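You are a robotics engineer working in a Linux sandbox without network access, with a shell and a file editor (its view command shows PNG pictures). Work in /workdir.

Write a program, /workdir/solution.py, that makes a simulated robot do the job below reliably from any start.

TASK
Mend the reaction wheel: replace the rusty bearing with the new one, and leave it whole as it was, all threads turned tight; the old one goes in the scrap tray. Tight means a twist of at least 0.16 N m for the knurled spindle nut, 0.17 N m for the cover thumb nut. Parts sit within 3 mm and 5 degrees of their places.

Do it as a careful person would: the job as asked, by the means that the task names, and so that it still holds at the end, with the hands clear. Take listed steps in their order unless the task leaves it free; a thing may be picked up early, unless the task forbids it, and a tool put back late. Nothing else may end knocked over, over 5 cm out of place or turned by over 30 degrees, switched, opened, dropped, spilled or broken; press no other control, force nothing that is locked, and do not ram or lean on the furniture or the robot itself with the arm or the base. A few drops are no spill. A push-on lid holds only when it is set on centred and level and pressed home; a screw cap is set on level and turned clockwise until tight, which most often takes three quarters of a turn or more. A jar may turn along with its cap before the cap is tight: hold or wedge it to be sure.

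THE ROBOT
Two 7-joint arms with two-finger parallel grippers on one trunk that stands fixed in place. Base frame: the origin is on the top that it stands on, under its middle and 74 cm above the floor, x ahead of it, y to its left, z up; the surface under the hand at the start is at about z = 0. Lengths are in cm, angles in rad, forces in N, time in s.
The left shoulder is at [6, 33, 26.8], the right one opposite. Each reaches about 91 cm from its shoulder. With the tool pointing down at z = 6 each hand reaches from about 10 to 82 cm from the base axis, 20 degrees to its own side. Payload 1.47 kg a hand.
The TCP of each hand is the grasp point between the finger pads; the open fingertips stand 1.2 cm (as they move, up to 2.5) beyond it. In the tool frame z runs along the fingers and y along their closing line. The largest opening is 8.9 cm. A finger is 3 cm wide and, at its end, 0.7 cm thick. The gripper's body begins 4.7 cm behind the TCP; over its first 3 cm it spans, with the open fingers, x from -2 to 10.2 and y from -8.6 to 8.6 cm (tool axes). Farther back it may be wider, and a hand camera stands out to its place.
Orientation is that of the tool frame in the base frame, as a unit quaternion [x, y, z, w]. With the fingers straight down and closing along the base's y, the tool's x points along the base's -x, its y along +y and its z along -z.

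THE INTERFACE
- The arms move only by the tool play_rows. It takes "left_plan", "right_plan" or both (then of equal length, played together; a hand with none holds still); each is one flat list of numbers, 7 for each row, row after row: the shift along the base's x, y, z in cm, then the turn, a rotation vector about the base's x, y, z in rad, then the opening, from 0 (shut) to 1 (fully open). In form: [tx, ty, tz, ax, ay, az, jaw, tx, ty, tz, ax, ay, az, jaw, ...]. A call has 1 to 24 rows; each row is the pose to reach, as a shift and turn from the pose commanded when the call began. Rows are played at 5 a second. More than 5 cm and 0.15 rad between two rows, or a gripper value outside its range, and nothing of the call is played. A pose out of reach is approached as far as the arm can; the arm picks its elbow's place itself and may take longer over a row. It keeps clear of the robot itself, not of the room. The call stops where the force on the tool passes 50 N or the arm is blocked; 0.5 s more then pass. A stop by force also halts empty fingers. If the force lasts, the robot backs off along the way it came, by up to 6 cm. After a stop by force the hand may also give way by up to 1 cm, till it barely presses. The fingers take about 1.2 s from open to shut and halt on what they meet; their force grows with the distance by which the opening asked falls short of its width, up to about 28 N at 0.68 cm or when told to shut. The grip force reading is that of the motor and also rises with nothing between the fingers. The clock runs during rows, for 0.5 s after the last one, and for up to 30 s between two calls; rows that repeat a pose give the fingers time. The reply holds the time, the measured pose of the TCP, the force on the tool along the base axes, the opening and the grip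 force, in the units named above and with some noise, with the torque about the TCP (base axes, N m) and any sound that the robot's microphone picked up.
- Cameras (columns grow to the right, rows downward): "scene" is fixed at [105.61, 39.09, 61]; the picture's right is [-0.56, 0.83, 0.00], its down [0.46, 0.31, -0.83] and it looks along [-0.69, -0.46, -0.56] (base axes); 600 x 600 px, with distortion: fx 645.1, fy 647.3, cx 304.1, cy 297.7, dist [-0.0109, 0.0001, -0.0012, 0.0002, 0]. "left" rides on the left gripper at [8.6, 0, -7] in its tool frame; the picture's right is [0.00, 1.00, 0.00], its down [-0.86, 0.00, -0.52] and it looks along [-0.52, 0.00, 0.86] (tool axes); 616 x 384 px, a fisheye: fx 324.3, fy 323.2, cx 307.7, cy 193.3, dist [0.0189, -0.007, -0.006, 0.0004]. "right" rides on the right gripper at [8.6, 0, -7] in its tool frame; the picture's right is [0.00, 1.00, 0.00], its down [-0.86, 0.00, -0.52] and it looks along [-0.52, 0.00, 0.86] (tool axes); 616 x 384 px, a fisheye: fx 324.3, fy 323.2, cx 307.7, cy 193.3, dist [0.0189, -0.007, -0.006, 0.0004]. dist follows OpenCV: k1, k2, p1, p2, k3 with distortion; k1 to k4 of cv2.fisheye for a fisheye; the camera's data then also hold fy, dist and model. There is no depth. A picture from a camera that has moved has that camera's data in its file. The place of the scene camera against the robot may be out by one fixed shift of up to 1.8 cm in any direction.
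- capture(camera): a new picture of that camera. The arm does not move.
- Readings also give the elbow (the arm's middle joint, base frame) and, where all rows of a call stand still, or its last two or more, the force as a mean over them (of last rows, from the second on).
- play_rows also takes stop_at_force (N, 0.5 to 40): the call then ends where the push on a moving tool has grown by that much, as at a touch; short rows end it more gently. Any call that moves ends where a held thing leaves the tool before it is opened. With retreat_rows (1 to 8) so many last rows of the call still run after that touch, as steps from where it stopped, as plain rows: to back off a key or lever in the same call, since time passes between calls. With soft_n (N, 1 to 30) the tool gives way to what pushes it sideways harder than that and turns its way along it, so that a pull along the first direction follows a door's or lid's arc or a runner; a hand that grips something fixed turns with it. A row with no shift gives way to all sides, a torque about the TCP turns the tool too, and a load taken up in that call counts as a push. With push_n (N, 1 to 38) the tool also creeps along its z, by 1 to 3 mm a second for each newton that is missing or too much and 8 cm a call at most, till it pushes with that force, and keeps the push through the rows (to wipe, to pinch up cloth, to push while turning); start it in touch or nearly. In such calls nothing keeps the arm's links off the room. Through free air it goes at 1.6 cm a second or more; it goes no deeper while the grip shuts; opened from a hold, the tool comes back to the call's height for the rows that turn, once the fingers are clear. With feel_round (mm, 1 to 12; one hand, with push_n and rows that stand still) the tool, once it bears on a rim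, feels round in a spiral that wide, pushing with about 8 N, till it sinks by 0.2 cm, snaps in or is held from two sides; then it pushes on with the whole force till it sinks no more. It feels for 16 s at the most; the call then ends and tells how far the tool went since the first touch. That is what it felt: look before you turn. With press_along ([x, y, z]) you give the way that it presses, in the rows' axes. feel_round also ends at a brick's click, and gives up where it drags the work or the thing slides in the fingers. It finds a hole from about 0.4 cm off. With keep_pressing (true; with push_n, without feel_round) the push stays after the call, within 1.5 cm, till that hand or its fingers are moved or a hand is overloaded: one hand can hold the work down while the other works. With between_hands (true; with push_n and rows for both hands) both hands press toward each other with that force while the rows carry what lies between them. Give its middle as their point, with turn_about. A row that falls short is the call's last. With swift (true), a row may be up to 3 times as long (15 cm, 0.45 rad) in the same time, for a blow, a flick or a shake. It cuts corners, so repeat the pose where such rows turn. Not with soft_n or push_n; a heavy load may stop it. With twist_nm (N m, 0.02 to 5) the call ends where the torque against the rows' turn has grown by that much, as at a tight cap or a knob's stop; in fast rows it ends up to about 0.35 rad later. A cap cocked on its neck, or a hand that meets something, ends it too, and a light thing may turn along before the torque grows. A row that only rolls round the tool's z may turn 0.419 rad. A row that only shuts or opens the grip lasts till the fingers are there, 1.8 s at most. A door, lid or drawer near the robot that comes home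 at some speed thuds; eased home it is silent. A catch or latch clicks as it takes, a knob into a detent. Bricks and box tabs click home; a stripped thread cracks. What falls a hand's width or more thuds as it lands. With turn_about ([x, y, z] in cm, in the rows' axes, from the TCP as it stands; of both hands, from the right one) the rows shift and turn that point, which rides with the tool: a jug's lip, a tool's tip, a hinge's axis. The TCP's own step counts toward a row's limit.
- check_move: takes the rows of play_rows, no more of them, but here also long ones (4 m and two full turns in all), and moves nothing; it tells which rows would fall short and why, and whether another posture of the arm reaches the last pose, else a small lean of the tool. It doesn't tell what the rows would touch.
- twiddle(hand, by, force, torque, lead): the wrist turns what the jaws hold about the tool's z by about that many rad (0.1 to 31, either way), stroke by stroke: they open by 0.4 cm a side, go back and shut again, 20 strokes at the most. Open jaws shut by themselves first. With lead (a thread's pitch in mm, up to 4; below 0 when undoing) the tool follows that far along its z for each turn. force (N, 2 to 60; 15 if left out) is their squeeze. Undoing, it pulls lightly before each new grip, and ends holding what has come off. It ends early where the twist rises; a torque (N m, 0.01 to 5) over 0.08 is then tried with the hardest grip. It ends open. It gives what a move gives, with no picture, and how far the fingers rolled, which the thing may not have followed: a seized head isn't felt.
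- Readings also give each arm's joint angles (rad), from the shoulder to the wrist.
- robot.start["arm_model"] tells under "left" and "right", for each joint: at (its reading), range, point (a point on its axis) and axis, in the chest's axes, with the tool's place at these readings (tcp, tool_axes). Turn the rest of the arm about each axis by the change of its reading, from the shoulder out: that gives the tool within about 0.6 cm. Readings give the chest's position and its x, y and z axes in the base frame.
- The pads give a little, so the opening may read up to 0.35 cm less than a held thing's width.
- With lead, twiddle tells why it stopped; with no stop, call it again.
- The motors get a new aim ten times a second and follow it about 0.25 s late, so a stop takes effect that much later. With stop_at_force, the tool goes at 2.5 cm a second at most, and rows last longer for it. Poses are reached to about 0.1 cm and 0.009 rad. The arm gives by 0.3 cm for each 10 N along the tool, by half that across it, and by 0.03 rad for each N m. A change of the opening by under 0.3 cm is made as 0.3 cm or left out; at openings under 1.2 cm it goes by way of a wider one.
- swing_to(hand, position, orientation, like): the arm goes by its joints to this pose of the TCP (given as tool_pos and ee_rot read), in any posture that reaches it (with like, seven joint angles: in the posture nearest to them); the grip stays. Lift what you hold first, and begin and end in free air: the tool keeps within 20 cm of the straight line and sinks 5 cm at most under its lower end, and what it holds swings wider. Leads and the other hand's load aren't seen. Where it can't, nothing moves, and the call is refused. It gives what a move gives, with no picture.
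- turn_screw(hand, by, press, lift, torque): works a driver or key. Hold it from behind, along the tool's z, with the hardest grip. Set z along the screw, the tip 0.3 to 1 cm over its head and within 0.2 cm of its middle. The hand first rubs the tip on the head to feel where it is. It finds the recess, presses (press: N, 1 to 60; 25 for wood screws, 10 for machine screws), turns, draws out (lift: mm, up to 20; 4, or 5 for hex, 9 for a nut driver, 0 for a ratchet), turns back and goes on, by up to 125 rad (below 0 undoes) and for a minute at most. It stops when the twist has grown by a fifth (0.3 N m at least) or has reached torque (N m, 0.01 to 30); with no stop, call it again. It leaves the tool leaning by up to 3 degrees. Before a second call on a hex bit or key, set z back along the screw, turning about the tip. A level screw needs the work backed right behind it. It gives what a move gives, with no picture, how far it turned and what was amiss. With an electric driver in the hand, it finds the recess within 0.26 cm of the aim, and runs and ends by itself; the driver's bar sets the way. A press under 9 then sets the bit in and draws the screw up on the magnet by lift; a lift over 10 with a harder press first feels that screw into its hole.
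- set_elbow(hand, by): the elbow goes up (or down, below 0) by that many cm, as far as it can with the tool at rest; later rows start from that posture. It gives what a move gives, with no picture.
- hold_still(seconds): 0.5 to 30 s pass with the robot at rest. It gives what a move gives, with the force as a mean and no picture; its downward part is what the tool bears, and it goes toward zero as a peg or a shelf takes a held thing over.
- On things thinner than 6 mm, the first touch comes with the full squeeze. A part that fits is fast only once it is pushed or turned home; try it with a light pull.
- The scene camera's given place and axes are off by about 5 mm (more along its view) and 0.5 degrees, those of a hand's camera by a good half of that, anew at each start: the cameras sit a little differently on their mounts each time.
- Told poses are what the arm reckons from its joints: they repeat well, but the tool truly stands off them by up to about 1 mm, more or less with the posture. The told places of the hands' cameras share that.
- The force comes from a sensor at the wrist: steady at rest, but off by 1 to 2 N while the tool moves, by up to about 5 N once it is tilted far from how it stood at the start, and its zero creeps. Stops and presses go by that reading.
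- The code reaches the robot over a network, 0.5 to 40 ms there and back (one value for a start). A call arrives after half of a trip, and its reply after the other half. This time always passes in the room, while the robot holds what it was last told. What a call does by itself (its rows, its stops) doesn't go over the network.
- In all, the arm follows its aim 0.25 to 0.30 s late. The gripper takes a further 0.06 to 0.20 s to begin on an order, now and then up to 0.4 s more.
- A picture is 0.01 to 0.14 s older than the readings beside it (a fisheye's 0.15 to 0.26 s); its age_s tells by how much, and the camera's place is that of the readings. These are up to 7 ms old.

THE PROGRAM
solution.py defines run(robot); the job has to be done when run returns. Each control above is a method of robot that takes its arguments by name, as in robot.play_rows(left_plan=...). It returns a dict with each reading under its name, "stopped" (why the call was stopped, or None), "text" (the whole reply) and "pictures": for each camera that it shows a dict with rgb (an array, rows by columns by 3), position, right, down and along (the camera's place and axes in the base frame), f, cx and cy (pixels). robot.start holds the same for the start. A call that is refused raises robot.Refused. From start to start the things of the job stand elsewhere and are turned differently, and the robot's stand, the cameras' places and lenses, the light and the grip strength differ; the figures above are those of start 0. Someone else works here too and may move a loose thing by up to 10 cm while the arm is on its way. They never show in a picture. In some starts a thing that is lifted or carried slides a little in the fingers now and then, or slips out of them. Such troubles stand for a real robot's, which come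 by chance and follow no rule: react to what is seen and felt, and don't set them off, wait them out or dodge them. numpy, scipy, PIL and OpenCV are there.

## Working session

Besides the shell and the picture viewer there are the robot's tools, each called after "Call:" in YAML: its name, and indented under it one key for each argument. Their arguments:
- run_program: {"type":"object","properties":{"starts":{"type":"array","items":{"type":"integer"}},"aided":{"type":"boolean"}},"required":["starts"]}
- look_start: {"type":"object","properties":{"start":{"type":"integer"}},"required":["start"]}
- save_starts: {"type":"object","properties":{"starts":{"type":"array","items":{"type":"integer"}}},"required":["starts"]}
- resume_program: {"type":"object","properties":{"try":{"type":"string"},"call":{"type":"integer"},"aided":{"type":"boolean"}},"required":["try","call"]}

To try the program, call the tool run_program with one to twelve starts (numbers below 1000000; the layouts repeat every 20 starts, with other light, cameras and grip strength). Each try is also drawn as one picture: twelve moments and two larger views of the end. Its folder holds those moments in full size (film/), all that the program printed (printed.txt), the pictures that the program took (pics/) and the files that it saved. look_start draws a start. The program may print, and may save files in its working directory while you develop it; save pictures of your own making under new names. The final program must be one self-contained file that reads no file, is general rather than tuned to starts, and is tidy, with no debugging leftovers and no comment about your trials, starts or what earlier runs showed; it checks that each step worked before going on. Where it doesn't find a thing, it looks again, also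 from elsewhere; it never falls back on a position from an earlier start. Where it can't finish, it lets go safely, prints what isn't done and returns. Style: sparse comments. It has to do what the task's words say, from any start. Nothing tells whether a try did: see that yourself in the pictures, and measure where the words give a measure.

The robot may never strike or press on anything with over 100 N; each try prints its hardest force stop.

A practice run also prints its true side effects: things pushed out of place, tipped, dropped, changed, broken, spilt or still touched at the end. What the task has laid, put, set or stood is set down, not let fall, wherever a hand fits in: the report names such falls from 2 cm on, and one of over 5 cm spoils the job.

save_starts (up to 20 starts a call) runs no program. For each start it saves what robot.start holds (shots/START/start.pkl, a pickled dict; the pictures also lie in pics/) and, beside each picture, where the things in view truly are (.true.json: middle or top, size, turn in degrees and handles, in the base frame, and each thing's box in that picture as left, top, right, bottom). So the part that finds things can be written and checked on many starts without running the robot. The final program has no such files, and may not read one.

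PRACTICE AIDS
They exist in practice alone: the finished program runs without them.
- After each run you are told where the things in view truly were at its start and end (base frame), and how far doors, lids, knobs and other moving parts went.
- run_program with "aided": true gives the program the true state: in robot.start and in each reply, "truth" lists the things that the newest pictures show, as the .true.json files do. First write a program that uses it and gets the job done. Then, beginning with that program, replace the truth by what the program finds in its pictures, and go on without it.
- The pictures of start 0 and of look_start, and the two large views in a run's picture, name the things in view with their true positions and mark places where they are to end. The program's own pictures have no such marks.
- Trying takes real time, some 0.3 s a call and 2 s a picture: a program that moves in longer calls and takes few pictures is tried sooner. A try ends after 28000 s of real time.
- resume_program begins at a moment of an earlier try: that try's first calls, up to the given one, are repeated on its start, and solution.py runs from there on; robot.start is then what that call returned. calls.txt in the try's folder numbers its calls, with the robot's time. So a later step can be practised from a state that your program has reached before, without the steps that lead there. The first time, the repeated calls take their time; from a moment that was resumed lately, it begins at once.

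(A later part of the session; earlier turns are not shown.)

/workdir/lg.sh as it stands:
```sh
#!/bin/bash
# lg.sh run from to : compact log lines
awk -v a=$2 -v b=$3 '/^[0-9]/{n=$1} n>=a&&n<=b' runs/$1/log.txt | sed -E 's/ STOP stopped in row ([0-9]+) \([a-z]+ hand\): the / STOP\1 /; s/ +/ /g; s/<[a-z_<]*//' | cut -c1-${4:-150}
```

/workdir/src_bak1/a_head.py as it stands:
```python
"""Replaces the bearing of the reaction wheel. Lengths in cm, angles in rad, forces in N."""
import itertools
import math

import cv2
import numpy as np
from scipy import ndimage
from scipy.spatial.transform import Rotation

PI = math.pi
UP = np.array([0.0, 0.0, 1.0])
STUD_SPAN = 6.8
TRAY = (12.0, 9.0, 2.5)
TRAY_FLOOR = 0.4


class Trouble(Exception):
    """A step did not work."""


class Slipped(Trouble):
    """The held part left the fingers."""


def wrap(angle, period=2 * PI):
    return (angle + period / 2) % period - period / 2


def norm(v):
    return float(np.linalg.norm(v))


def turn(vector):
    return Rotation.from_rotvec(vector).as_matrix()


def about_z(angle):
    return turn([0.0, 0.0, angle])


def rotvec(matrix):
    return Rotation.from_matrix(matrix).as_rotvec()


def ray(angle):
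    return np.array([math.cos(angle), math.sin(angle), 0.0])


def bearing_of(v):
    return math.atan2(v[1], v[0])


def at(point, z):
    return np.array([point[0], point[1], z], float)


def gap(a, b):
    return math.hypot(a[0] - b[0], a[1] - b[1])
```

```bash
cd /workdir; ./lg.sh 034_start100 1 400 170 | grep -v "pause\|tend_elbow" > /tmp/l.txt; grep -n "INVERTED\|!!!\|STEP" /tmp/l.txt; awk '/INVERTED/{c++} c==1' /tmp/l.txt | sed -n 12,62p; echo ...; grep -B8 -A3 "missed the new" /tmp/l.txt; tail -22 /tmp/l.txt
```

```text
39:INVERTED [19.06 1.22 0. ]
40:=== STEP put_aside flywheel call 62 real 80 cpu 2
90:=== STEP scrap rusty bearing call 148 real 182 cpu 6
109:=== STEP put_on new bearing call 176 real 209 cpu 9
120:!!! the fingers missed the new bearing
208:!!! Stopped the flywheel slipped out of the fingers
91 495 l travel 18 [19.06 1.13 11.21] h-1.18 l0.006 F[0.4 -0.1 0.0] T[-0.05 0.06 0.00] w8.87 j-0.01 e56 
92 496 l set_opening 1 [19.06 1.13 11.21] h-1.18 l0.006 F[0.3 0.2 0.4] T[-0.04 0.05 0.00] w4.68 j-0.01 e56 
93 498 l settle 3 [19.06 1.11 7.97] h-1.18 l0.006 F[0.4 0.3 0.3] T[-0.03 0.06 0.00] w4.68 j-0.01 e56 
94 500 l feel_to 9 stop_=7 [19.09 1.06 4.67] h-1.18 l0.007 F[0.0 -0.1 0.3] T[-0.01 -0.01 -0.01] w4.68 j0.01 e56 STOP9 force on the tool changed 
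95 502 l come_down 2 [19.08 1.08 4.71] h-1.19 l0.004 F[0.0 -0.0 0.4] T[0.01 0.02 0.00] w4.37 j-0.00 e56 
96 504 l feel_to 3 stop_=5 [19.12 1.12 4.23] h-1.19 l0.004 F[0.1 0.2 0.1] T[-0.02 0.01 0.01] w4.37 j-0.00 e56 
97 505 l close_on 2 [19.11 1.11 4.24] h-1.19 l0.004 F[0.3 0.0 0.1] T[0.03 0.03 -0.02] w3.97 j-0.00 e56 
98 506 l lift 2 [19.09 1.09 7.62] h-1.19 l0.004 F[0.7 0.1 -4.3] T[-0.03 0.10 0.00] w3.97 j-0.01 e56 
100 509 l travel 14 [33.97 18.78 19.93] h-1.57 l0.004 F[0.5 0.1 -4.9] T[-0.01 0.08 0.00] w3.97 j-0.93 e54 
102 511 l travel 7 [33.99 18.74 19.96] h-1.58 l0.524 F[0.1 1.0 -5.5] T[-0.10 0.02 -0.01] w3.97 j-1.29 e50 
104 513 l travel 7 [33.99 18.70 20.00] h-1.57 l1.049 F[0.1 1.4 -6.4] T[-0.17 0.01 -0.02] w3.97 j-1.68 e44 
106 515 l travel 7 [34.00 18.67 19.90] h2.82 l1.573 F[-0.2 1.2 -7.1] T[-0.22 0.00 -0.01] w3.97 j-2.04 e34 
109 519 l travel 6 [33.94 5.75 19.92] h-3.14 l1.571 F[0.3 0.5 -7.2] T[-0.15 0.00 0.01] w3.97 j-2.79 e55 
111 520 l travel 3 [33.97 2.72 19.98] h2.94 l1.572 F[0.1 0.6 -7.0] T[-0.13 0.01 0.06] w3.97 j-2.81 e55 
112 521 r set_opening 1 [28.92 -52.37 37.85] h-0.70 l0.006 F[0.0 -0.2 -0.5] T[0.01 -0.01 0.01] w5.95 j-0.26 e53 
114 527 r travel 24 [34.03 -18.68 19.97] h1.57 l0.004 F[-0.1 -0.5 -0.3] T[0.06 -0.02 0.00] w5.95 j-1.63 e49 
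115 529 r travel 2 [33.96 -18.75 19.85] h1.57 l0.002 F[0.0 -0.4 -0.4] T[0.06 0.07 0.00] w5.95 j-1.64 e49 
117 531 r travel 7 [34.02 -18.66 19.87] h1.57 l0.520 F[0.2 -0.3 -0.4] T[0.07 0.03 0.02] w5.95 j-2.04 e51 
119 533 r travel 7 [34.05 -18.69 19.90] h1.58 l1.047 F[0.5 -0.2 -0.2] T[0.04 0.04 0.07] w5.95 j-2.44 e55 
121 535 r travel 7 [34.00 -18.70 19.89] h0.00 l1.571 F[0.7 -0.1 -0.4] T[0.08 0.01 0.10] w5.95 j-2.77 e55 
123 537 r travel 6 [33.93 -5.72 19.88] h0.00 l1.571 F[1.1 0.5 -0.6] T[0.07 0.00 0.08] w5.95 j-2.77 e56 
124 539 r pass_over 8 stop_=6 [33.95 -2.70 19.91] h0.00 l1.571 F[0.6 0.1 -0.4] T[0.04 0.00 0.08] w5.95 j-2.78 e56 
125 540 r pass_over 2 [33.95 -2.71 19.89] h0.00 l1.571 F[0.7 -0.0 -0.3] T[0.07 0.00 0.16] w3.47 j-2.78 e56 
126 542 l set_opening 1 [33.95 2.74 19.98] h2.94 l1.572 F[-1.0 1.0 -2.9] T[-0.24 -0.01 0.00] w4.40 j-2.81 e55 
127 544 l draw_apart 7 [34.02 16.76 19.98] h2.82 l1.573 F[-0.6 1.3 -2.6] T[-0.37 0.00 0.09] w4.43 j-2.73 e55 
129 548 l travel 15 [34.01 16.69 19.98] h-1.58 l0.006 F[0.2 0.4 0.1] T[-0.03 0.07 -0.01] w4.43 j-1.11 e55 
131 553 l travel 24 [28.91 52.37 37.99] h0.70 l0.003 F[0.5 0.1 0.1] T[-0.01 0.07 0.00] w4.43 j0.12 e54 
132 554 l travel 2 [28.90 52.32 37.98] h0.70 l0.004 F[0.3 0.0 0.2] T[0.00 0.04 0.00] w4.43 j0.12 e54 
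133 557 r draw_apart 7 [34.00 -16.71 19.88] h1.77 l1.566 F[0.6 0.0 -0.8] T[-0.04 0.00 0.09] w3.47 j-2.77 e55 
135 560 r travel 15 [34.04 -16.59 19.85] h1.57 l0.008 F[-0.2 -0.3 -1.0] T[0.05 -0.03 0.00] w3.47 j-1.87 e40 
139 566 r travel 14 [19.05 1.24 7.70] h1.21 l0.006 F[-0.3 -0.3 -0.6] T[0.04 -0.03 0.02] w3.47 j-0.70 e48 
 held flywheel offset [0.00 0.00 4.25] err [-0.03 0.02 0.10] yaw 144.0 tilt 0
 check_load True shot 7 [-0.22 0.00 4.77] lean 0.000 err [-0.10 -0.18 -0.42] yaw 144.0 tilt 0 BAD
142 568 r lay_down 1 [19.16 1.44 7.66] h1.21 l0.006 F[-0.4 -0.6 -0.4] T[0.08 -0.07 0.00] w3.47 j-0.70 e48 
143 569 r feel_to 6 stop_=5 [19.11 1.43 5.25] h1.21 l0.008 F[-0.1 -0.6 -0.5] T[0.08 0.00 0.02] w3.47 j-0.73 e48 
144 572 r feel_to 9 stop_=3.5 [19.18 1.48 4.33] h1.21 l0.006 F[0.0 0.1 -0.6] T[0.04 -0.12 0.03] w3.47 j-0.74 e48 STOP9 force on the tool changed 
145 574 r set_opening 1 [19.07 1.42 4.20] h1.21 l0.006 F[-0.1 -0.4 -0.7] T[0.05 -0.01 0.01] w5.05 j-0.74 e48 
146 576 r let_go 7 [19.15 1.45 11.23] h1.21 l0.006 F[-0.1 -0.5 -0.5] T[0.03 -0.01 0.00] w5.05 j-0.66 e49 
 sight flywheel shot 8 span 2.0 at [19.16 1.42 -0.34] yaw 0.0 sup 0.71 n 146 err [-0.04 -0.08 -0.39] yaw 144.0 tilt 0 BAD
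 laid flywheel tilt 0 err [-0.04 -0.08 -0.05] yaw 144.0 tilt 0
=== STEP scrap rusty bearing call 148 real 182 cpu 6
150 582 r travel 24 [28.93 -52.37 37.88] h-0.70 l0.004 F[0.1 -0.4 -0.7] T[0.05 0.02 0.01] w5.05 j-0.26 e53 
151 583 r travel 1 [28.93 -52.32 37.89] h-0.70 l0.003 F[0.0 -0.4 -0.6] T[0.06 0.00 0.01] w5.05 j-0.26 e53 
155 589 l travel 24 [55.55 3.77 12.57] h-0.54 l0.006 F[0.4 0.1 -0.1] T[-0.04 0.02 0.00] w4.43 j0.15 e50 
156 590 l set_opening 1 [55.54 3.77 12.58] h-0.54 l0.006 F[0.1 0.4 0.3] T[-0.05 0.04 0.01] w4.43 j0.15 e50 
157 591 l settle 3 [55.50 3.72 8.39] h-0.54 l0.006 F[0.3 0.3 0.0] T[-0.04 0.05 0.00] w4.43 j0.19 e49 
158 593 l feel_to 7 stop_=7 [55.48 3.75 5.57] h-0.54 l0.006 F[0.5 -0.1 0.3] T[0.02 0.06 0.00] w4.43 j0.20 e48 
159 594 l close_on 2 [55.48 3.72 5.56] h-0.54 l0.006 F[0.2 -0.1 0.3] T[0.01 0.05 0.01] w3.19 j0.20 e48 
160 597 l feel_to 13 stop_=14 [55.51 3.71 10.56] h-0.54 l0.006 F[0.2 0.1 0.3] T[-0.01 0.02 0.01] w3.19 j0.17 e49 
161 598 l lift 1 [55.50 3.72 11.69] h-0.54 l0.006 F[0.3 0.6 -0.6] T[-0.08 0.05 -0.01] w3.19 j0.17 e50 
164 602 l travel 14 [29.13 -13.80 12.94] h-1.11 l0.004 F[0.6 0.5 -0.3] T[-0.07 0.08 0.01] w3.19 j0.20 e52 
...
 sight new bearing shot 11 span 1.5 at [66.87 2.46 -0.01] yaw 0.0 sup 0.85 n 139 err [0.07 -0.04 -0.01] yaw -43.0 tilt 0
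183 623 l set_opening 1 [66.54 2.08 9.60] h0.12 l0.006 F[0.3 0.2 0.0] T[-0.03 0.03 0.01] w5.39 j0.68 e41 
184 624 l settle 3 [66.81 2.53 5.40] h0.12 l0.006 F[0.2 0.3 0.0] T[-0.03 0.03 -0.01] w5.39 j0.68 e39 
185 625 l settle 2 [66.88 2.42 5.39] h0.12 l0.006 F[0.6 -0.1 0.1] T[0.02 0.09 0.00] w5.39 j0.68 e39 
186 626 l settle 2 [66.90 2.42 5.42] h0.13 l0.004 F[0.4 0.2 0.3] T[-0.02 0.06 0.00] w5.39 j0.68 e39 
187 628 l feel_to 7 stop_=7 [66.87 2.46 2.60] h0.13 l0.003 F[0.3 0.4 -0.2] T[-0.05 0.05 0.01] w5.39 j0.70 e38 
188 630 l close_on 2 [66.86 2.46 2.59] h0.13 l0.003 F[0.4 0.2 -0.0] T[-0.03 0.07 0.00] w0.00 j0.70 e38 
189 631 l set_opening 1 [66.86 2.46 2.58] h0.13 l0.003 F[0.4 0.2 -0.0] T[-0.02 0.06 0.01] w3.81 j0.70 e38 
!!! the fingers missed the new bearing
190 636 l feel_to 24 stop_=14 [66.85 2.47 12.18] h0.13 l0.004 F[-0.1 0.3 0.1] T[-0.03 0.00 0.00] w3.81 j0.68 e41 
191 637 l feel_to 2 stop_=14 [66.87 2.46 13.00] h0.13 l0.004 F[0.8 0.2 -0.1] T[-0.01 0.11 0.00] w3.81 j0.68 e41 
192 639 l set_opening 1 [66.87 2.47 12.96] h0.13 l0.003 F[0.4 0.1 -0.0] T[-0.03 0.05 -0.01] w8.83 j0.68 e41 
298 760 r travel 24 [33.92 -18.72 19.84] h1.57 l0.006 F[0.3 -0.5 -0.1] T[0.08 0.06 0.01] w4.65 j-1.63 e49 
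299 761 r travel 2 [33.94 -18.70 19.89] h1.57 l0.006 F[0.3 -0.4 -0.2] T[0.08 0.05 0.01] w4.65 j-1.63 e49 
301 763 r travel 7 [33.97 -18.71 19.89] h1.57 l0.524 F[0.5 -0.3 -0.4] T[0.07 0.06 0.04] w4.65 j-2.04 e51 
303 765 r travel 7 [33.98 -18.73 19.88] h1.57 l1.050 F[0.9 -0.2 -0.2] T[0.05 0.08 0.16] w4.65 j-2.44 e55 
305 767 r travel 7 [34.01 -18.64 19.93] h0.59 l1.567 F[1.3 -0.1 -0.3] T[0.06 0.00 0.23] w4.65 j-2.76 e55 
307 768 r travel 6 [33.96 -5.66 19.92] h0.78 l1.566 F[1.5 0.4 -0.5] T[0.08 0.00 0.15] w4.65 j-2.76 e56 
308 771 r invert 8 stop_=6 [33.96 -2.87 19.84] h0.78 l1.566 F[1.4 -4.8 -0.6] T[0.02 0.01 0.33] w4.68 j-2.77 e55 
311 773 r invert 2 [34.05 -2.85 19.89] h0.00 l1.571 F[1.0 -4.5 -0.4] T[0.04 -0.12 0.30] w4.09 j-2.77 e55 
312 774 l set_opening 1 [33.96 2.83 20.12] h1.77 l1.576 F[-0.4 4.6 -4.3] T[-0.27 -0.02 -0.04] w4.09 j-2.77 e56 
313 776 l draw_apart 7 [33.93 16.72 20.06] h1.77 l1.576 F[0.0 0.8 -1.9] T[-0.26 0.00 0.01] w4.09 j-2.80 e55 
315 780 l travel 15 [34.00 16.68 20.10] h-1.58 l0.006 F[0.6 0.5 0.2] T[-0.03 0.10 0.01] w4.09 j-1.13 e55 
317 785 l travel 24 [28.90 52.36 38.03] h0.70 l0.006 F[0.3 0.1 0.3] T[0.00 0.04 0.01] w4.09 j0.11 e54 
318 786 l travel 2 [28.91 52.32 38.01] h0.70 l0.004 F[0.4 0.2 0.1] T[-0.02 0.06 0.01] w4.09 j0.10 e54 
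319 789 r draw_apart 7 [33.97 -16.72 19.91] h0.93 l1.563 F[1.4 -0.2 -0.3] T[-0.08 0.02 0.21] w4.09 j-2.76 e55 
321 792 r travel 15 [33.97 -16.62 19.84] h1.56 l0.003 F[0.1 -0.3 -0.4] T[0.03 0.04 0.02] w4.09 j-1.85 e40 
325 796 r travel 14 [20.99 -1.09 7.89] h1.25 l0.008 F[-0.1 -0.3 -0.4] T[0.06 -0.01 0.01] w0.00 j-0.84 e48 STOP7 held thing left the tool; 
!!! Stopped the flywheel slipped out of the fingers
326 798 r set_opening 1 [20.97 -1.08 7.75] h1.25 l0.009 F[0.1 -0.2 -0.8] T[0.04 0.03 0.01] w0.99 j-0.84 e48 
327 801 r feel_to 13 stop_=14 [21.01 -1.16 12.88] h1.25 l0.008 F[0.2 -0.1 -0.6] T[0.02 0.04 0.01] w0.99 j-0.80 e48 
329 807 r travel><withdraw 24 [28.90 -52.41 37.91] h-0.70 l0.002 F[0.4 -0.3 -0.3] T[0.06 0.06 0.01] w0.99 j-0.27 e53 
330 807 r travel><withdraw 1 [28.90 -52.37 37.90] h-0.70 l0.002 F[0.4 -0.4 -0.3] T[0.07 0.07 0.01] w0.99 j-0.27 e53 
END calls 330 real 359 cpu 18
```

```bash
cd /workdir && ls && wc -l src/*.py && cat build.py && cat src/a_head.py
```

```text
__pycache__
build.py
dev.py
devwrap.py
drops.py
e1.py
e10.py
e11.py
e12.py
e13.py
e2.py
e3.py
e4.py
e5.py
e6.py
e7.py
e8.py
e9.py
ed.py
geo.py
good_029.py
lg.sh
mont.py
off.py
pics
probe.py
runs
sh.py
shots
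solution.py
src
src_bak1
src_bak2
start0
survey2.py
survey_test.py
t1.py
t10.py
t11.py
t12.py
t13.py
t14.py
t15.py
t16.py
t17.py
t18.py
t19.py
t2.py
t20.py
t21.py
t22.py
t23.py
t24.py
t25.py
t3.py
t4.py
t5.py
t6.py
t7.py
t8.py
t9.py
tab.py
v
vd.py
x_bar.py
x_drop.py
x_flip.py
x_meet.py
x_par.py
x_reach.py
x_res.py
x_tw.py
    73 src/a_head.py
   174 src/b_sight.py
   201 src/c_survey.py
   321 src/d_parts.py
   315 src/e_arm.py
   142 src/f_room.py
   849 src/g_job.py
  2075 total
import sys,glob
mode=sys.argv[1] if len(sys.argv)>1 else 'dev'
parts=[open(f).read().strip('\n') for f in sorted(glob.glob('/workdir/src/[a-z]_*.py'))]
text='\n\n\n'.join(parts)+'\n'
if mode!='final':
    text+='\n\n'+open('/workdir/devwrap.py').read()
    for extra in sys.argv[2:]: text+='\n\n'+open(extra).read()
open('/workdir/solution.py','w').write(text)
compile(text,'solution.py','exec'); print(mode,len(text.splitlines()),'lines')
"""Replaces the bearing of the reaction wheel. Lengths in cm, angles in rad, forces in N."""
import contextlib
import itertools
import math

import cv2
import numpy as np
from scipy import ndimage
from scipy.spatial.transform import Rotation

PI = math.pi
UP = np.array([0.0, 0.0, 1.0])
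EITHER = (1, -1)
STUD_SPAN = 6.8
TRAY = (12.0, 9.0, 2.5)
TRAY_FLOOR = 0.4


class Trouble(Exception):
    """A step did not work."""


class OutOfReach(Trouble):
    """The hand cannot get to a place."""


class Hopeless(Trouble):
    """Another attempt is unlikely to help."""


class Slipped(Trouble):
    """The held part left the fingers."""


def wrap(angle, period=2 * PI):
    return (angle + period / 2) % period - period / 2


def norm(v):
    return float(np.linalg.norm(v))


def turn(vector):
    return Rotation.from_rotvec(vector).as_matrix()


def about_z(angle):
    return turn([0.0, 0.0, angle])


def rotvec(matrix):
    return Rotation.from_matrix(matrix).as_rotvec()


def ray(angle):
    return np.array([math.cos(angle), math.sin(angle), 0.0])


def bearing_of(v):
    return math.atan2(v[1], v[0])


def at(point, z):
    return np.array([point[0], point[1], z], float)


def gap(a, b):
    return math.hypot(a[0] - b[0], a[1] - b[1])


def beyond(a, b):
    """Signed distance to a corner, from the signed distances to its two faces."""
    return np.hypot(np.maximum(a, 0), np.maximum(b, 0)) + np.minimum(np.maximum(a, b), 0)
```

```bash
cd /workdir && cat src/g_job.py
```

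```text
HOVER = 7.0
ROLL_LIMIT = 2.3
PATIENCE = 12
TIGHT_TWISTS = (0.25, 0.25, 0.25, 0.22, 0.22, 0.19)


class Job:
    def __init__(self, robot):
        self.robot = robot
        self.arms = [Arm(robot, "left"), Arm(robot, "right")]
        self.arm = self.main = self.arms[0]
        self.thumb_nuts = [ThumbNut(), ThumbNut()]
        self.cover, self.spindle_nut, self.flywheel = Cover(), SpindleNut(), Flywheel()
        self.old, self.new = OldBearing(), NewBearing()
        self.stack = [*self.thumb_nuts, self.cover, self.spindle_nut, self.flywheel, self.old]
        self.room = Room([*self.stack, self.new])
        self.table = self.table_room = None
        self.taken_spots, self.failed_grips, self.lost = [], [], set()
        self.something_fell = False

    # Moving about

    def look(self):
        shot = self.arm.look()
        shot.screen = self.room.leaflet
        return shot

    def travel(self, goal, without=()):
        self.arm.tend_elbow(goal)
        rows = self.room.route(self.arm, goal, without)
        if rows is None:
            raise OutOfReach(f"no clear way for the {self.arm.name} arm to {goal.place.round()}")
        self.arm.play(rows + [goal])

    def use(self, arm):
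        """Makes this the working arm and takes the other one out of its way."""
        if arm is not self.arm:
            self.travel(self.parked(self.arm))
            self.arm = arm

    @staticmethod
    def parked(arm):
        return arm.polar(30, 0.7 * arm.side, 38)

    def straighten(self):
        if abs(self.arm.pose.lean) > 0.25:
            with contextlib.suppress(OutOfReach):
                self.travel(Pose(self.arm.pose.place, self.arm.pose.heading))

    def reachable(self, pose):
        """Asks the robot whether the arm can come down to the pose."""
        arm = self.arm
        high = arm.polar(np.clip(gap(pose.place, arm.shoulder), 28, 50), arm.azimuth(pose.place), 30)
        rows = arm.pose.raised(3).toward(high, 12, 0.6, arm.shoulder) if gap(arm.pose.place, pose.place) > 25 else []
        before = rows[-1] if rows else arm.pose
        return arm.can_follow(rows + before.toward(pose.raised(HOVER), 12, 0.6, arm.shoulder) + [pose])

    def best_pose(self, options, width, without=(), least=0.3):
        """The pose of the cheapest (cost, arm, pose) option that has room and is in reach. Changes to its arm."""
        ranked = []
        for arm, group in itertools.groupby(options, key=lambda option: option[1]):
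            group = [(cost + 0.4 * abs(arm.roll_for(pose)), pose) for cost, _, pose in group
                     if abs(arm.roll_for(pose)) < ROLL_LIMIT and arm.in_range(pose) and arm.in_range(pose.raised(HOVER))]
            if group:
                rooms = np.min([self.room.clearances(arm, [pose.raised(z) for _, pose in group], width, without)
                                for z in (0, 3, HOVER)], axis=0)
                ranked += [(cost - min(room, 2.5), arm, pose) for (cost, pose), room in zip(group, rooms) if room > least]
        failed = {arm: [] for arm in self.arms}
        for _, arm, pose in sorted(ranked, key=lambda option: option[0]):
            nearby = [other for other in failed[arm] if gap(other.place, pose.place) < 4]
            if len(failed[arm]) < 30 and len(nearby) < 8 and not any(map(pose.resembles, nearby)):
                self.use(arm)
                if self.reachable(pose):
                    return pose
                failed[arm].append(pose)
        raise OutOfReach("no way to get the hand there")

    def views_over(self, point, z, rolls, reach=52):
        """Pictures from above a point with the hand rolled several ways, or from as near to that as there is room."""
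        arm, shots = self.arm, []
        above = arm.polar(np.clip(gap(point, arm.shoulder), 22, reach), arm.azimuth(point), z)
        shifts = [0 * UP] + [size * ray(angle) for size in (4, 9) for angle in np.arange(6) * PI / 3]
        changes = sorted(itertools.product(shifts, (0, 0.35, -0.35, 0.7, -0.7)), key=lambda c: 0.12 * norm(c[0]) + abs(c[1]))
        for roll in sorted(rolls, reverse=arm.roll > 0):
            poses = [Pose(above.place + shift, above.heading + roll + more) for shift, more in changes if abs(roll + more) < 2.4]
            rooms = self.room.clearances(arm, poses, arm.opening)
            for pose in [p for p, room in zip(poses, rooms) if room > 1.0 and arm.in_range(p)][:3]:
                try:
                    self.travel(pose)
                except Slipped:
                    raise
                except Trouble:
                    continue
                shots.append(self.look())
                break
        return shots

    # Getting to know the bench

    def sweep(self, radius, azimuth):
        """Both hands look round from high up."""
        shots = []
        play_together(self.robot, {a: a.pose.toward(a.pose.at_height(36)) for a in self.arms})
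        senses = {a: math.copysign(1, a.roll) for a in self.arms}
        for i, roll in enumerate((2.3, 0.77, -0.77, -2.3)):
            goals = {a: a.polar(radius, azimuth * a.side, 36, roll * senses[a]) for a in self.arms}
            play_together(self.robot, {a: a.pose.toward(goal, 4, 0.4 if i else 0.13, a.shoulder) + [goal]
                                       for a, goal in goals.items()})
            shots += [a.look() for a in self.arms]
        return shots

    def survey(self):
        room, shots = self.room, []
        for radius, azimuth in ((28, -0.3), (46, -0.2), (32, 0.9)):
            shots += self.sweep(radius, azimuth)
            found = spot_wheel(shots)
            if found:
                break
        else:
            raise Trouble("the wheel was not found")
        self.place_wheel(*found)
        backs = [room.wheel_yaw + s * PI / 2 + d for s in EITHER for d in np.arange(-0.56, 0.57, 0.08)]
        room.leaflet = Leaflet.spot(shots, room.wheel, backs)
        self.note_loose_things(shots)

        self.arm = self.main = max(self.arms, key=self.merit)
        idle = next(a for a in self.arms if a is not self.main)
        idle.play(idle.pose.toward(self.parked(idle), pivot=idle.shoulder))
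        high = self.views_over(room.wheel, 34, (-2.2, -0.75, 0.75, 2.2), 48)
        for shot in shots + high:
            shot.screen = None
        room.leaflet = (Leaflet.spot(shots + high, room.wheel, backs)
                        or Leaflet.spot(shots + high, room.wheel, np.arange(0, 2 * PI, 0.08)))
        self.calibrate(high)
        self.note_loose_things(shots + high)
        self.map_table(shots + high)
        if room.tray is None:
            self.find_tray()
        if self.new.place is None:
            self.search(self.new)

    def place_wheel(self, centre, yaw):
        self.room.wheel, self.room.wheel_yaw = at(centre, 0), yaw
        for part in self.room.parts:
            part.seat = at(centre, part.seat_z)
        for nut, side in zip(self.thumb_nuts, EITHER):
            nut.seat = nut.seat + side * STUD_SPAN * ray(yaw)
        for part in self.stack:
            part.place, part.axes, part.seated = part.seat, about_z(yaw), True

    def note_loose_things(self, shots):
        room = self.room
        for shot in shots:
            shot.screen = room.leaflet
        room.tray, room.tray_yaw = spot_tray(shots, room.wheel, 55) or (None, 0.0)
        rings = [at(xy, 0) for xy, score in spot_blue_rings(shots, room.wheel, 55) if score > 0.3]
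        self.new.place = next((p for p in rings if room.wheel_blocks()[0].distance(p) > 1.0), None)

    def map_table(self, shots):
        """For each point of the table, how far bare top reaches round it."""
        self.table = Patch(self.room.wheel, 50, 0.5)
        room = ndimage.distance_transform_edt(np.pad(bare_table(shots, self.table, self.room.wheel), 1))[1:-1, 1:-1]
        room *= self.table.step
        regions, _ = ndimage.label(room > 2.5)
        beside_wheel = np.unique(regions[(self.table.away(self.room.wheel) < 17) & (regions > 0)])
        self.table_room = room * np.isin(regions, beside_wheel)

    def free_rolls(self, arm, place, width, swivel=0.0):
        """The widest run of headings at which the hand has room at this place on the wheel."""
        headings = arm.azimuth(place) - swivel + np.linspace(-2.5, 2.5, 51)
        poses = [Pose(place + z * UP, heading) for z in (0, 4) for heading in headings]
        if not (arm.in_range(poses[0]) and arm.in_range(poses[0].raised(HOVER))):
            return headings[25], headings[25]
        strict, lax = (self.room.clearances(arm, poses, width, without).reshape(2, -1).min(0)
                       for without in (["wheel"], ["wheel", STAND_BAR]))
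        run = headings[25:26]
        for margin in (0.7, 0.0, -0.6, -1.2):
            runs, count = ndimage.label((lax > 0.7) & (strict > margin))
            run = headings[runs == np.bincount(runs)[1:].argmax() + 1] if count else run
            if np.ptp(run) > 1.0:
                break
        return run[0], run[-1]

    def merit(self, arm):
        """How well an arm is placed for the job."""
        sites = [nut.seat + nut.grip * UP for nut in (*self.thumb_nuts, self.spindle_nut)]
        strokes = [np.ptp(self.free_rolls(arm, site, 4.0)) for site in sites]
        radii = [gap(site, arm.shoulder) for site in sites]
        errands = [arm.in_range(Pose(at(p, 3), 0)) for p in (self.room.tray, self.new.place) if p is not None]
        return (3 * min(min(strokes), 2.5) + 0.3 * sum(strokes) + 0.7 * sum(errands)
                - 0.15 * max(0, 27 - min(radii)) - 0.1 * max(0, max(radii) - 50))

    def calibrate(self, high):
        """Fits the wheel's pose and the camera's mount together, from all sides and two distances."""
        room, arm = self.room, self.arm
        fit = Fit(high, WHEEL, room.wheel, about_z(room.wheel_yaw), [1, 1, 0.5, 0, 0, 0.1], (8, 6, 4, 3, 2)) if high else None
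        if fit and fit.support > 0.25:
            self.place_wheel(fit.place, fit.yaw)
        shots = list(high)
        for heights in ((12.5, 16, 12.5, 16), (15, 13, 19, 13), (20, 14, 14, 20)):
            for roll, z in zip(sorted((-2.2, -0.75, 0.75, 2.2), reverse=arm.roll > 0), heights):
                shots += self.views_over(room.wheel, z, [roll], 66)
            if len(shots) < len(high) + 3:
                continue
            fit = Fit(shots, WHEEL, room.wheel, about_z(room.wheel_yaw),
                      [1, 1, 0.01, 0, 0, 0.1] + [0.3] * 3 + [0.005] * 3, (12, 9, 6, 4, 3, 2, 1.5))
            if fit.support > 0.35:
                arm.mount[:], arm.calibrated = fit.mount, True
                self.place_wheel(fit.place, fit.yaw)
                return
        raise Trouble("the wheel could not be measured")

    # Finding loose things

    def open_to(self, part):
        """A test of whether the middle of the part can be at a point."""
        unsure = [p for p in self.room.parts if p is part or p in self.lost or part.large and not p.seated]
        solids = self.room.obstacles([*unsure, STAND_BAR])
        return lambda point: (gap(point, part.seat) < 0.5
                              or all(solid.distance(point) > (-0.7 if part.large else 0.2) for solid in solids))

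    def sight(self, part, shots, near, span, bases=(0.0,)):
        """Looks for the part standing upright at one of some heights, and notes where it is."""
        lift = 0.05 if self.arm.calibrated and len(bases) == 1 else 0.3
        fit = find_standing(shots, part, near, span, bases, self.open_to(part), lift)
        if fit:
            part.place, part.axes, part.seated = fit.place, fit.axes, part.on_axis(fit, self.room.wheel_yaw)
            self.lost.discard(part)
        return fit

    def sight_fallen(self, part, shots, near, span):
        """Looks for the part lying anyhow, and notes where it is."""
        fit = find_fallen(shots, part, near, span, self.open_to(part)) if len(shots) > 1 else None
        if fit:
            part.rest_at(fit)
            if part.reversible and part.axes[:, 2] @ (UP + 0.3 * ray(self.arm.azimuth(part.place))) < 0:
                part.place, part.axes = part.flipped(part.place, part.axes)
            part.seated = False
            self.lost.discard(part)
        return fit

    def sight_on_axis(self, part, shots):
        fit = self.sight(part, shots, part.seat, 0.4, np.arange(part.seat_z, part.entry_z, 0.3))
        return fit and part.seated

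    def search(self, part):
        """Looks for a part from ever more places, and has a closer look at whatever seems to be it."""
        room = self.room
        near = room.wheel if part.place is None else part.place
        self.open_hand(Arm.OPEN)
        stations = [(self.arm, *station) for station in ((near, 18, 16), (near, 28, 28), (room.wheel, 30, 45))]
        stations += [(arm, arm.polar(42, arm.side * azimuth, 0).place, 30, 38)
                     for arm in sorted(self.arms, key=lambda a: a is not self.arm) for azimuth in (-0.6, 0.1, 0.9)]
        for arm, point, z, span in stations:
            self.forget(part)
            self.use(arm)
            shots = self.views_over(point, z, (-1.9, 0, 1.9), 64 if z < 20 else 54)
            if not shots:
                continue
            if room.tray is not None:
                room.tray, room.tray_yaw = spot_tray(shots, room.tray, 11) or (room.tray, room.tray_yaw)
            if gap(point, part.seat) < span and self.sight_on_axis(part, shots):
                return
            for hunt in self.sight_fallen, self.sight:
                if hunt(part, shots, point, span) and self.look_closely(part):
                    return
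        self.forget(part)
        part.place = near
        raise Hopeless(f"the {part.name} was not found")

    def forget(self, part):
        self.lost.add(part)
        part.place, part.axes, part.seated = None, np.eye(3), False

    def look_closely(self, part):
        centre = part.centre
        shots = self.views_over(centre, centre[2] + (12 if part.large else 9), (-1.7, 0, 1.7), 66)
        if shots and (gap(centre, part.seat) < 1 and self.sight_on_axis(part, shots)
                      or self.sight_fallen(part, shots, centre, 2 + 0.3 * part.radius) or self.sight(part, shots, centre, 3)):
            return True
        self.forget(part)
        return False

    def find_tray(self):
        room = self.room
        near = room.wheel if room.tray is None else room.tray
        for point, z, span in ((near, 26, 25), (room.wheel, 33, 55), (self.arm.polar(30, 0, 0).place, 33, 50)):
            shots = self.views_over(point, z, (-1.9, 0, 1.9))
            found = shots and spot_tray(shots, point, span)
            if found:
                room.tray, room.tray_yaw = found
                return
        raise Trouble("the scrap tray was not found")

    # Picking up and laying down

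    def open_hand(self, opening):
        if abs(self.arm.opening - opening) > 0.05:
            self.arm.set_opening(opening)

    def best_grip(self, part, arms):
        """The pose at which to take a part, its width between the fingers, and their opening on the way down."""
< truncated lines 303-547 >
...or (room.tray, room.tray_yaw)
                if self.sight(part, shots, room.tray, 6, [TRAY_FLOOR]) and room.in_tray(part.place):
                    return
        self.lost.add(part)
        raise Trouble(f"the {part.name} is not in the tray")

    # Turning a large part over

    def meeting_ways(self, part):
        """For each hand, poses from hanging straight to where both stand level and tip to tip across a part."""
        def cost(spot):
            x, y, z, swing = spot
            return z + 0.2 * abs(x - 40) + 0.2 * abs(y) + 5 * abs(swing) + max(18 - gap(spot, self.room.wheel), 0)

        spots = itertools.product((34, 40, 46), (0, -7, 7, -14, 14), (20, 26, 32, 38), (0, 0.3, -0.3))
        for *point, swing in sorted(spots, key=cost):
            ways = {}
            for arm in self.arms:
                end = Pose(point, swing - arm.side * PI / 2, PI / 2).shifted(ahead=part.height / 2 - part.grip)
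                ways[arm] = [Pose(end.shifted(ahead=-16).place, end.heading, lean) for lean in np.linspace(0, PI / 2, 4)]
                ways[arm] += [end.shifted(ahead=-3), end]
            if all(all(map(arm.in_range, way)) and self.room.clearances(arm, way, 6.0).min() > 4 for arm, way in ways.items()):
                return ways
        raise OutOfReach(f"no room to turn the {part.name} over")

    def pass_over(self, part):
        """The hand that holds a part by its underside gives it to the other, which takes it by its top."""
        giver, taker = sorted(self.arms, key=lambda arm: arm is not self.arm)
        ways = self.meeting_ways(part)
        for pose in ways[giver]:
            self.travel(pose)
        self.arm = taker
        self.open_hand(part.width + 2.4)
        for pose in ways[taker][:-1]:
            self.travel(pose)
        if taker.play(taker.pose.toward(ways[taker][-1], 0.4), stop_at_force=6):
            taker.go(taker.pose.shifted(ahead=-0.2))
        taker.play([taker.pose] * 2, [0, 0])
        self.check_grip(part, part.width)
        giver.load, taker.load = None, Load(part)
        giver.set_opening(giver.width + 0.5)
        self.draw_apart()

    def draw_apart(self):
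        """Both hands back off from their meeting and hang straight again; an empty one is parked."""
        for arm in sorted(self.arms, key=lambda arm: bool(arm.load)):
            self.arm = arm
            if arm.pose.lean > 1.2:
                arm.play([arm.pose.shifted(ahead=-by) for by in (0.7, 2, 5, 8, 11, 14, 14)])
            self.straighten()
            if not arm.load:
                with contextlib.suppress(OutOfReach):
                    self.travel(self.parked(arm))

    # Threads

    def over_thread(self, nut, z):
        """Goes over a nut's thread. Returns the headings between which the hand can roll there."""
        arm, site, width = self.arm, at(nut.seat, z), nut.width + 1.0
        low, high = self.free_rolls(arm, site, width)
        options = [(abs(h - (low + high) / 2), arm, Pose(site, h)) for h in np.linspace(low, high, 9)]
        middle = self.best_pose(options, width, ["wheel", STAND_BAR])
        self.travel(middle.raised(4.0), [nut])
        arm.tend_elbow(middle)
        low, high = self.free_rolls(arm, site, width, arm.roll - arm.roll_for(middle))
        ends = []
        for end, spare in ((low, -0.25), (high, 0.25)):
            tries = np.linspace(end, middle.heading, 9)[:-1]
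            ends.append(next((h for h in tries if arm.can_follow([middle] + middle.toward(middle.rolled_to(h + spare), swing=0.3))),
                             middle.heading))
        if ends[1] - ends[0] < 0.6:
            raise Trouble(f"no room to turn the {nut.name}")
        return ends

    def stroke(self, nut, heading, step=0.4):
        """Rows that roll the hand to a heading and follow the thread's pitch."""
        pose = self.arm.pose
        end = Pose(pose.place + nut.pitch * (heading - pose.heading) / (2 * PI) * UP, heading)
        return pose.toward(end, swing=step)

    def roll_back(self, nut, heading):
        """Opens the fingers and rolls back on the thread's axis. Returns the force reading of the free hand."""
        arm = self.arm
        pose = Pose(at(nut.seat, nut.place[2] + nut.grip), arm.pose.heading)
        rows = [pose, pose] + pose.toward(pose.rolled_to(heading), swing=0.4)
        arm.play(rows + rows[-1:] * 2, [arm.opening] + [nut.width + 0.9] * (len(rows) + 1))
        return arm.force

    def held_down(self, rows, free_force):
        """Plays the rows with shut fingers, then pulls a little: is the nut still on its thread?"""
        pulled = rows[-1].raised(0.3)
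        self.arm.play(rows + [pulled] * 4, [0] * (len(rows) + 4))
        return self.arm.force[2] - free_force[2] < -1.7

    def unscrew(self, nut):
        arm = self.arm
        self.open_hand(nut.width + 1.2)
        low, high = self.over_thread(nut, nut.place[2] + nut.grip)
        arm.play([arm.pose] + arm.pose.toward(arm.pose.rolled_to(low), swing=0.4))
        self.come_down(Pose(nut.place + nut.grip * UP, low), nut, nut.width)
        free_force = arm.pause()
        for _ in range(math.ceil(80 / (high - low))):
            rows = [arm.pose] + self.stroke(nut, high)
            held = self.held_down(rows, free_force)
            self.check_grip(nut, nut.width)
            nut.place = at(nut.seat, min(rows[-1].place[2] - nut.grip, nut.start_z))
            if not held and not arm.feel_to(arm.pose.place[2] + 0.8, 5, 0.2):
                nut.place = at(nut.seat, arm.place[2] - nut.grip)
                arm.load = Load(nut).note(arm, nut.place, nut.axes)
                return self.lift(nut)
            free_force = self.roll_back(nut, low)
        raise Trouble(f"the {nut.name} does not come off")

    def feel_for_hole(self, force):
        arm = self.arm
        arm.play([arm.pose] * 2, push_n=force, feel_round=4)

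    def underside(self):
        return (self.arm.place + self.arm.axes @ self.arm.load.offset)[2]

    def start_thread(self, nut):
        """Sets the held nut on its thread and turns it until it has caught. Returns the stroke's headings."""
        arm, load = self.arm, self.arm.load
        low, high = self.over_thread(nut, nut.entry_z + load.offset[2] - 1.0)
        arm.play(arm.pose.toward(arm.pose.rolled_to(high), swing=0.13) + [arm.pose.rolled_to(high)] * 2)
        self.confirm_load()
        for attempt in range(4):
            arm.settle(load.pose_for(at(nut.seat, nut.entry_z + 0.4), high))
            arm.feel_to(nut.start_z + load.offset[2] - 0.4, 3, 0.13)
            if attempt or self.underside() > nut.start_z + 0.3:
                self.feel_for_hole(6)
            if self.underside() < nut.start_z + 0.3:
                pose = Pose(arm.pose.place, arm.pose.heading)
                arm.play([pose] + pose.toward(pose.rolled_to(low), swing=0.3), push_n=4, twist_nm=0.12)
                depth = self.underside()
                arm.go(arm.pose.raised(0.15))
                if arm.feel_to(arm.pose.place[2] + 0.8, 5, 0.12) and self.underside() < depth + 0.35:
                    nut.place, nut.seated, arm.load = at(nut.seat, min(depth, nut.start_z)), True, None
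                    return low, high
            arm.go(arm.pose.at_height(nut.entry_z + load.offset[2] + 0.6), 0.7)
            arm.play(arm.pose.toward(Pose(arm.pose.place, high), swing=0.13))
        raise Trouble(f"the {nut.name} does not catch its thread")

    def screw_on(self, nut):
        arm = self.arm
        if arm.load:
            low, high = self.start_thread(nut)
        else:
            self.open_hand(nut.width + 1.2)
            low, high = self.over_thread(nut, nut.place[2] + nut.grip)
            self.come_down(Pose(at(nut.seat, nut.place[2] + nut.grip), arm.pose.heading), nut, nut.width)
        down = nut.place[2] < nut.seat_z + 0.05
        for _ in range(math.ceil(80 / (high - low))):
            if down and self.tighten(nut, low, high):
                nut.place = nut.seat
                return self.let_go(1.2)
            self.roll_back(nut, high)
            arm.play([arm.pose] * 2, [0, 0])
            self.check_grip(nut, nut.width)
            down = arm.play(self.stroke(nut, low), twist_nm=0.1)
            nut.place = at(nut.seat, max(nut.place[2] - nut.pitch * (high - arm.pose.heading) / (2 * PI), nut.seat_z))
        raise Trouble(f"the {nut.name} does not get tight")

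    def tighten(self, nut, low, high):
        """Turns with the hardest grip until the nut stands still under more twist than is asked for."""
        for i, twist in enumerate(TIGHT_TWISTS):
            start = min((low + high) / 2 + 0.35, high) - 0.17 * (i % 3)
            self.roll_back(nut, start)
            if self.arm.twist(min(0.7, start - low), twist, nut.pitch):
                return True
        return False

    # Putting the wheel together

    def confirm_load(self):
        """Before an insertion: a part that sits badly in the fingers is laid down to be taken afresh."""
        load = self.arm.load
        load.part.unseen = 0 if self.check_load() else load.part.unseen + 1
        if load.part.unseen == 1 or load.askew:
            self.put_aside(load.part)
            raise Trouble(f"the {load.part.name} shifted in the fingers")

    def slide_on(self, part):
        arm, load = self.arm, self.arm.load
        azimuth, above = arm.azimuth(part.seat), at(part.seat, part.entry_z + 2.0)
        headings = azimuth + np.arange(-2.1, 2.2, 0.3)
        if part.keyed:
            headings = headings_along(ray(load.heading_for(self.room.wheel_yaw)), azimuth)
        pose = self.best_pose([(0, arm, load.pose_for(part.seat, h)) for h in headings], part.width + 1.2, ["wheel"])
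        self.travel(load.pose_for(above, pose.heading))
        self.confirm_load()
        heading = pose.heading + part.keyed * wrap(load.heading_for(self.room.wheel_yaw) - pose.heading, PI)
        for attempt in range(2):
            arm.go(load.pose_for(at(part.seat, part.entry_z + 1.2), heading))
            arm.settle(load.pose_for(at(part.seat, part.entry_z + 0.4), heading))
            for _ in range(4):
                arm.feel_to(arm.pose.place[2] - self.underside() + part.seat_z - 0.5, 4, 0.2)
                if self.underside() < part.seat_z + 0.3:
                    part.place, part.axes, part.seated = part.seat, about_z(self.room.wheel_yaw), True
                    return self.let_go(1.2)
                self.feel_for_hole(7)
            part.place = at(part.seat, self.underside())
            self.lift(part)
            self.confirm_load()
        self.put_aside(part)
        raise Trouble(f"the {part.name} does not go down")

    def check_seat(self, part):
        """Measures the part's height on its axis."""
        for again in (False, True):
            shots = self.views_over(part.seat, part.seat_z + part.grip + HOVER + 2, (-1.2, 1.2), 66) if again else [self.look()]
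            fits = [Fit(shots, part.shape, part.seat + z * UP, part.axes, [0.06, 0.06, 0.2, 0, 0, 0], (3, 2, 1.5))
                    for z in np.arange(0, part.entry_z - part.seat_z + 0.3, 0.3) if shots]
            fit = with_ears(shots, part, max((f for f in fits if f.support > 0.35), default=None,
                                             key=lambda f: f.support - 0.03 * f.place[2]))
            if fit and abs(fit.place[2] - part.seat_z) < 0.25 and part.on_axis(fit, self.room.wheel_yaw):
                return
        if fit:
            part.place, part.axes = at(part.seat, fit.place[2]), fit.axes
            self.put_aside(part)
        else:
            self.lost.add(part)
        raise Trouble(f"the {part.name} does not sit right")

    def put_on(self, part):
        if part in self.lost and not self.arm.load:
            self.search(part)
        if not part.seated:
            self.hold_well(part, self.main)
        self.use(self.main)
        if part.pitch:
            self.screw_on(part)
        elif self.arm.load:
            self.slide_on(part)
        self.check_seat(part)

    # The whole job

    def back_off(self):
        """After trouble: gets the hand into free air, leaving a part that is stuck where it is."""
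        if any(arm.pose.lean > 1.2 for arm in self.arms):
            self.draw_apart()
        arm = self.arm
        if not arm.load and arm.opening == 0:
            self.open_hand(min(arm.width + 1.0, Arm.OPEN))
        for unwind in (0, 0.6, 0.6):
            with contextlib.suppress(OutOfReach):
                if unwind:
                    arm.go(arm.pose.rolled_to(arm.pose.heading - math.copysign(unwind, arm.roll)))
                if arm.pose.place[2] < 12.5 and arm.feel_to(13, 14, 0.4) and arm.load:
                    self.lost.add(arm.load.part)
                    arm.load.part.place, arm.load = at(arm.place, 0), None
                    self.open_hand(min(arm.width + 1.0, Arm.OPEN))
                    arm.feel_to(13, 14, 0.4)
                return self.straighten()

    def persist(self, step, part):
        """Does a step, and after trouble takes it up again from wherever the part then is."""
        patience = PATIENCE
        while patience > 0:
            try:
                if patience < PATIENCE:
                    self.back_off()
                return step(part)
            except (Trouble, self.robot.Refused) as trouble:
                print(trouble)
                patience -= 4 if isinstance(trouble, Hopeless) else 1
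                if isinstance(trouble, Slipped):
                    self.lost.add(part)
                    self.something_fell = True
        raise Trouble(f"giving up on the {part.name}")

    def steps(self):
        off = [(f"take off the {p.name}", self.put_aside, p) for p in self.stack[:-1]]
        on = [(f"fit the {p.name}", self.put_on, p) for p in [self.new, *self.stack[-2::-1]]]
        again = [("check that the first thumb nut is still tight", self.put_on, self.thumb_nuts[1])]
        return off + [("lay the rusty bearing in the tray", self.scrap, self.old)] + on + again

    def withdraw(self):
        """Sets down what is held and takes the hand clear."""
        arm = self.arm
        for action in (self.back_off, lambda: arm.load and self.put_aside(arm.load.part),
                       lambda: arm.load and (arm.feel_to(2.4, 5, 0.4), self.let_go(1.2)),
                       lambda: self.travel(self.parked(arm))):
            try:
                action()
            except (Trouble, self.robot.Refused) as trouble:
                print(trouble)


def run(robot):
    job = Job(robot)
    steps = job.steps()
    try:
        job.survey()
        while steps:
            job.persist(*steps[0][1:])
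            steps.pop(0)
    except (Trouble, robot.Refused) as trouble:
        print(f"Stopped: {trouble}. Not done: {'; '.join(name for name, _, _ in steps)}.")
    job.withdraw()
    if not steps:
        print("The wheel is mended and the rusty bearing lies in the tray.")
```

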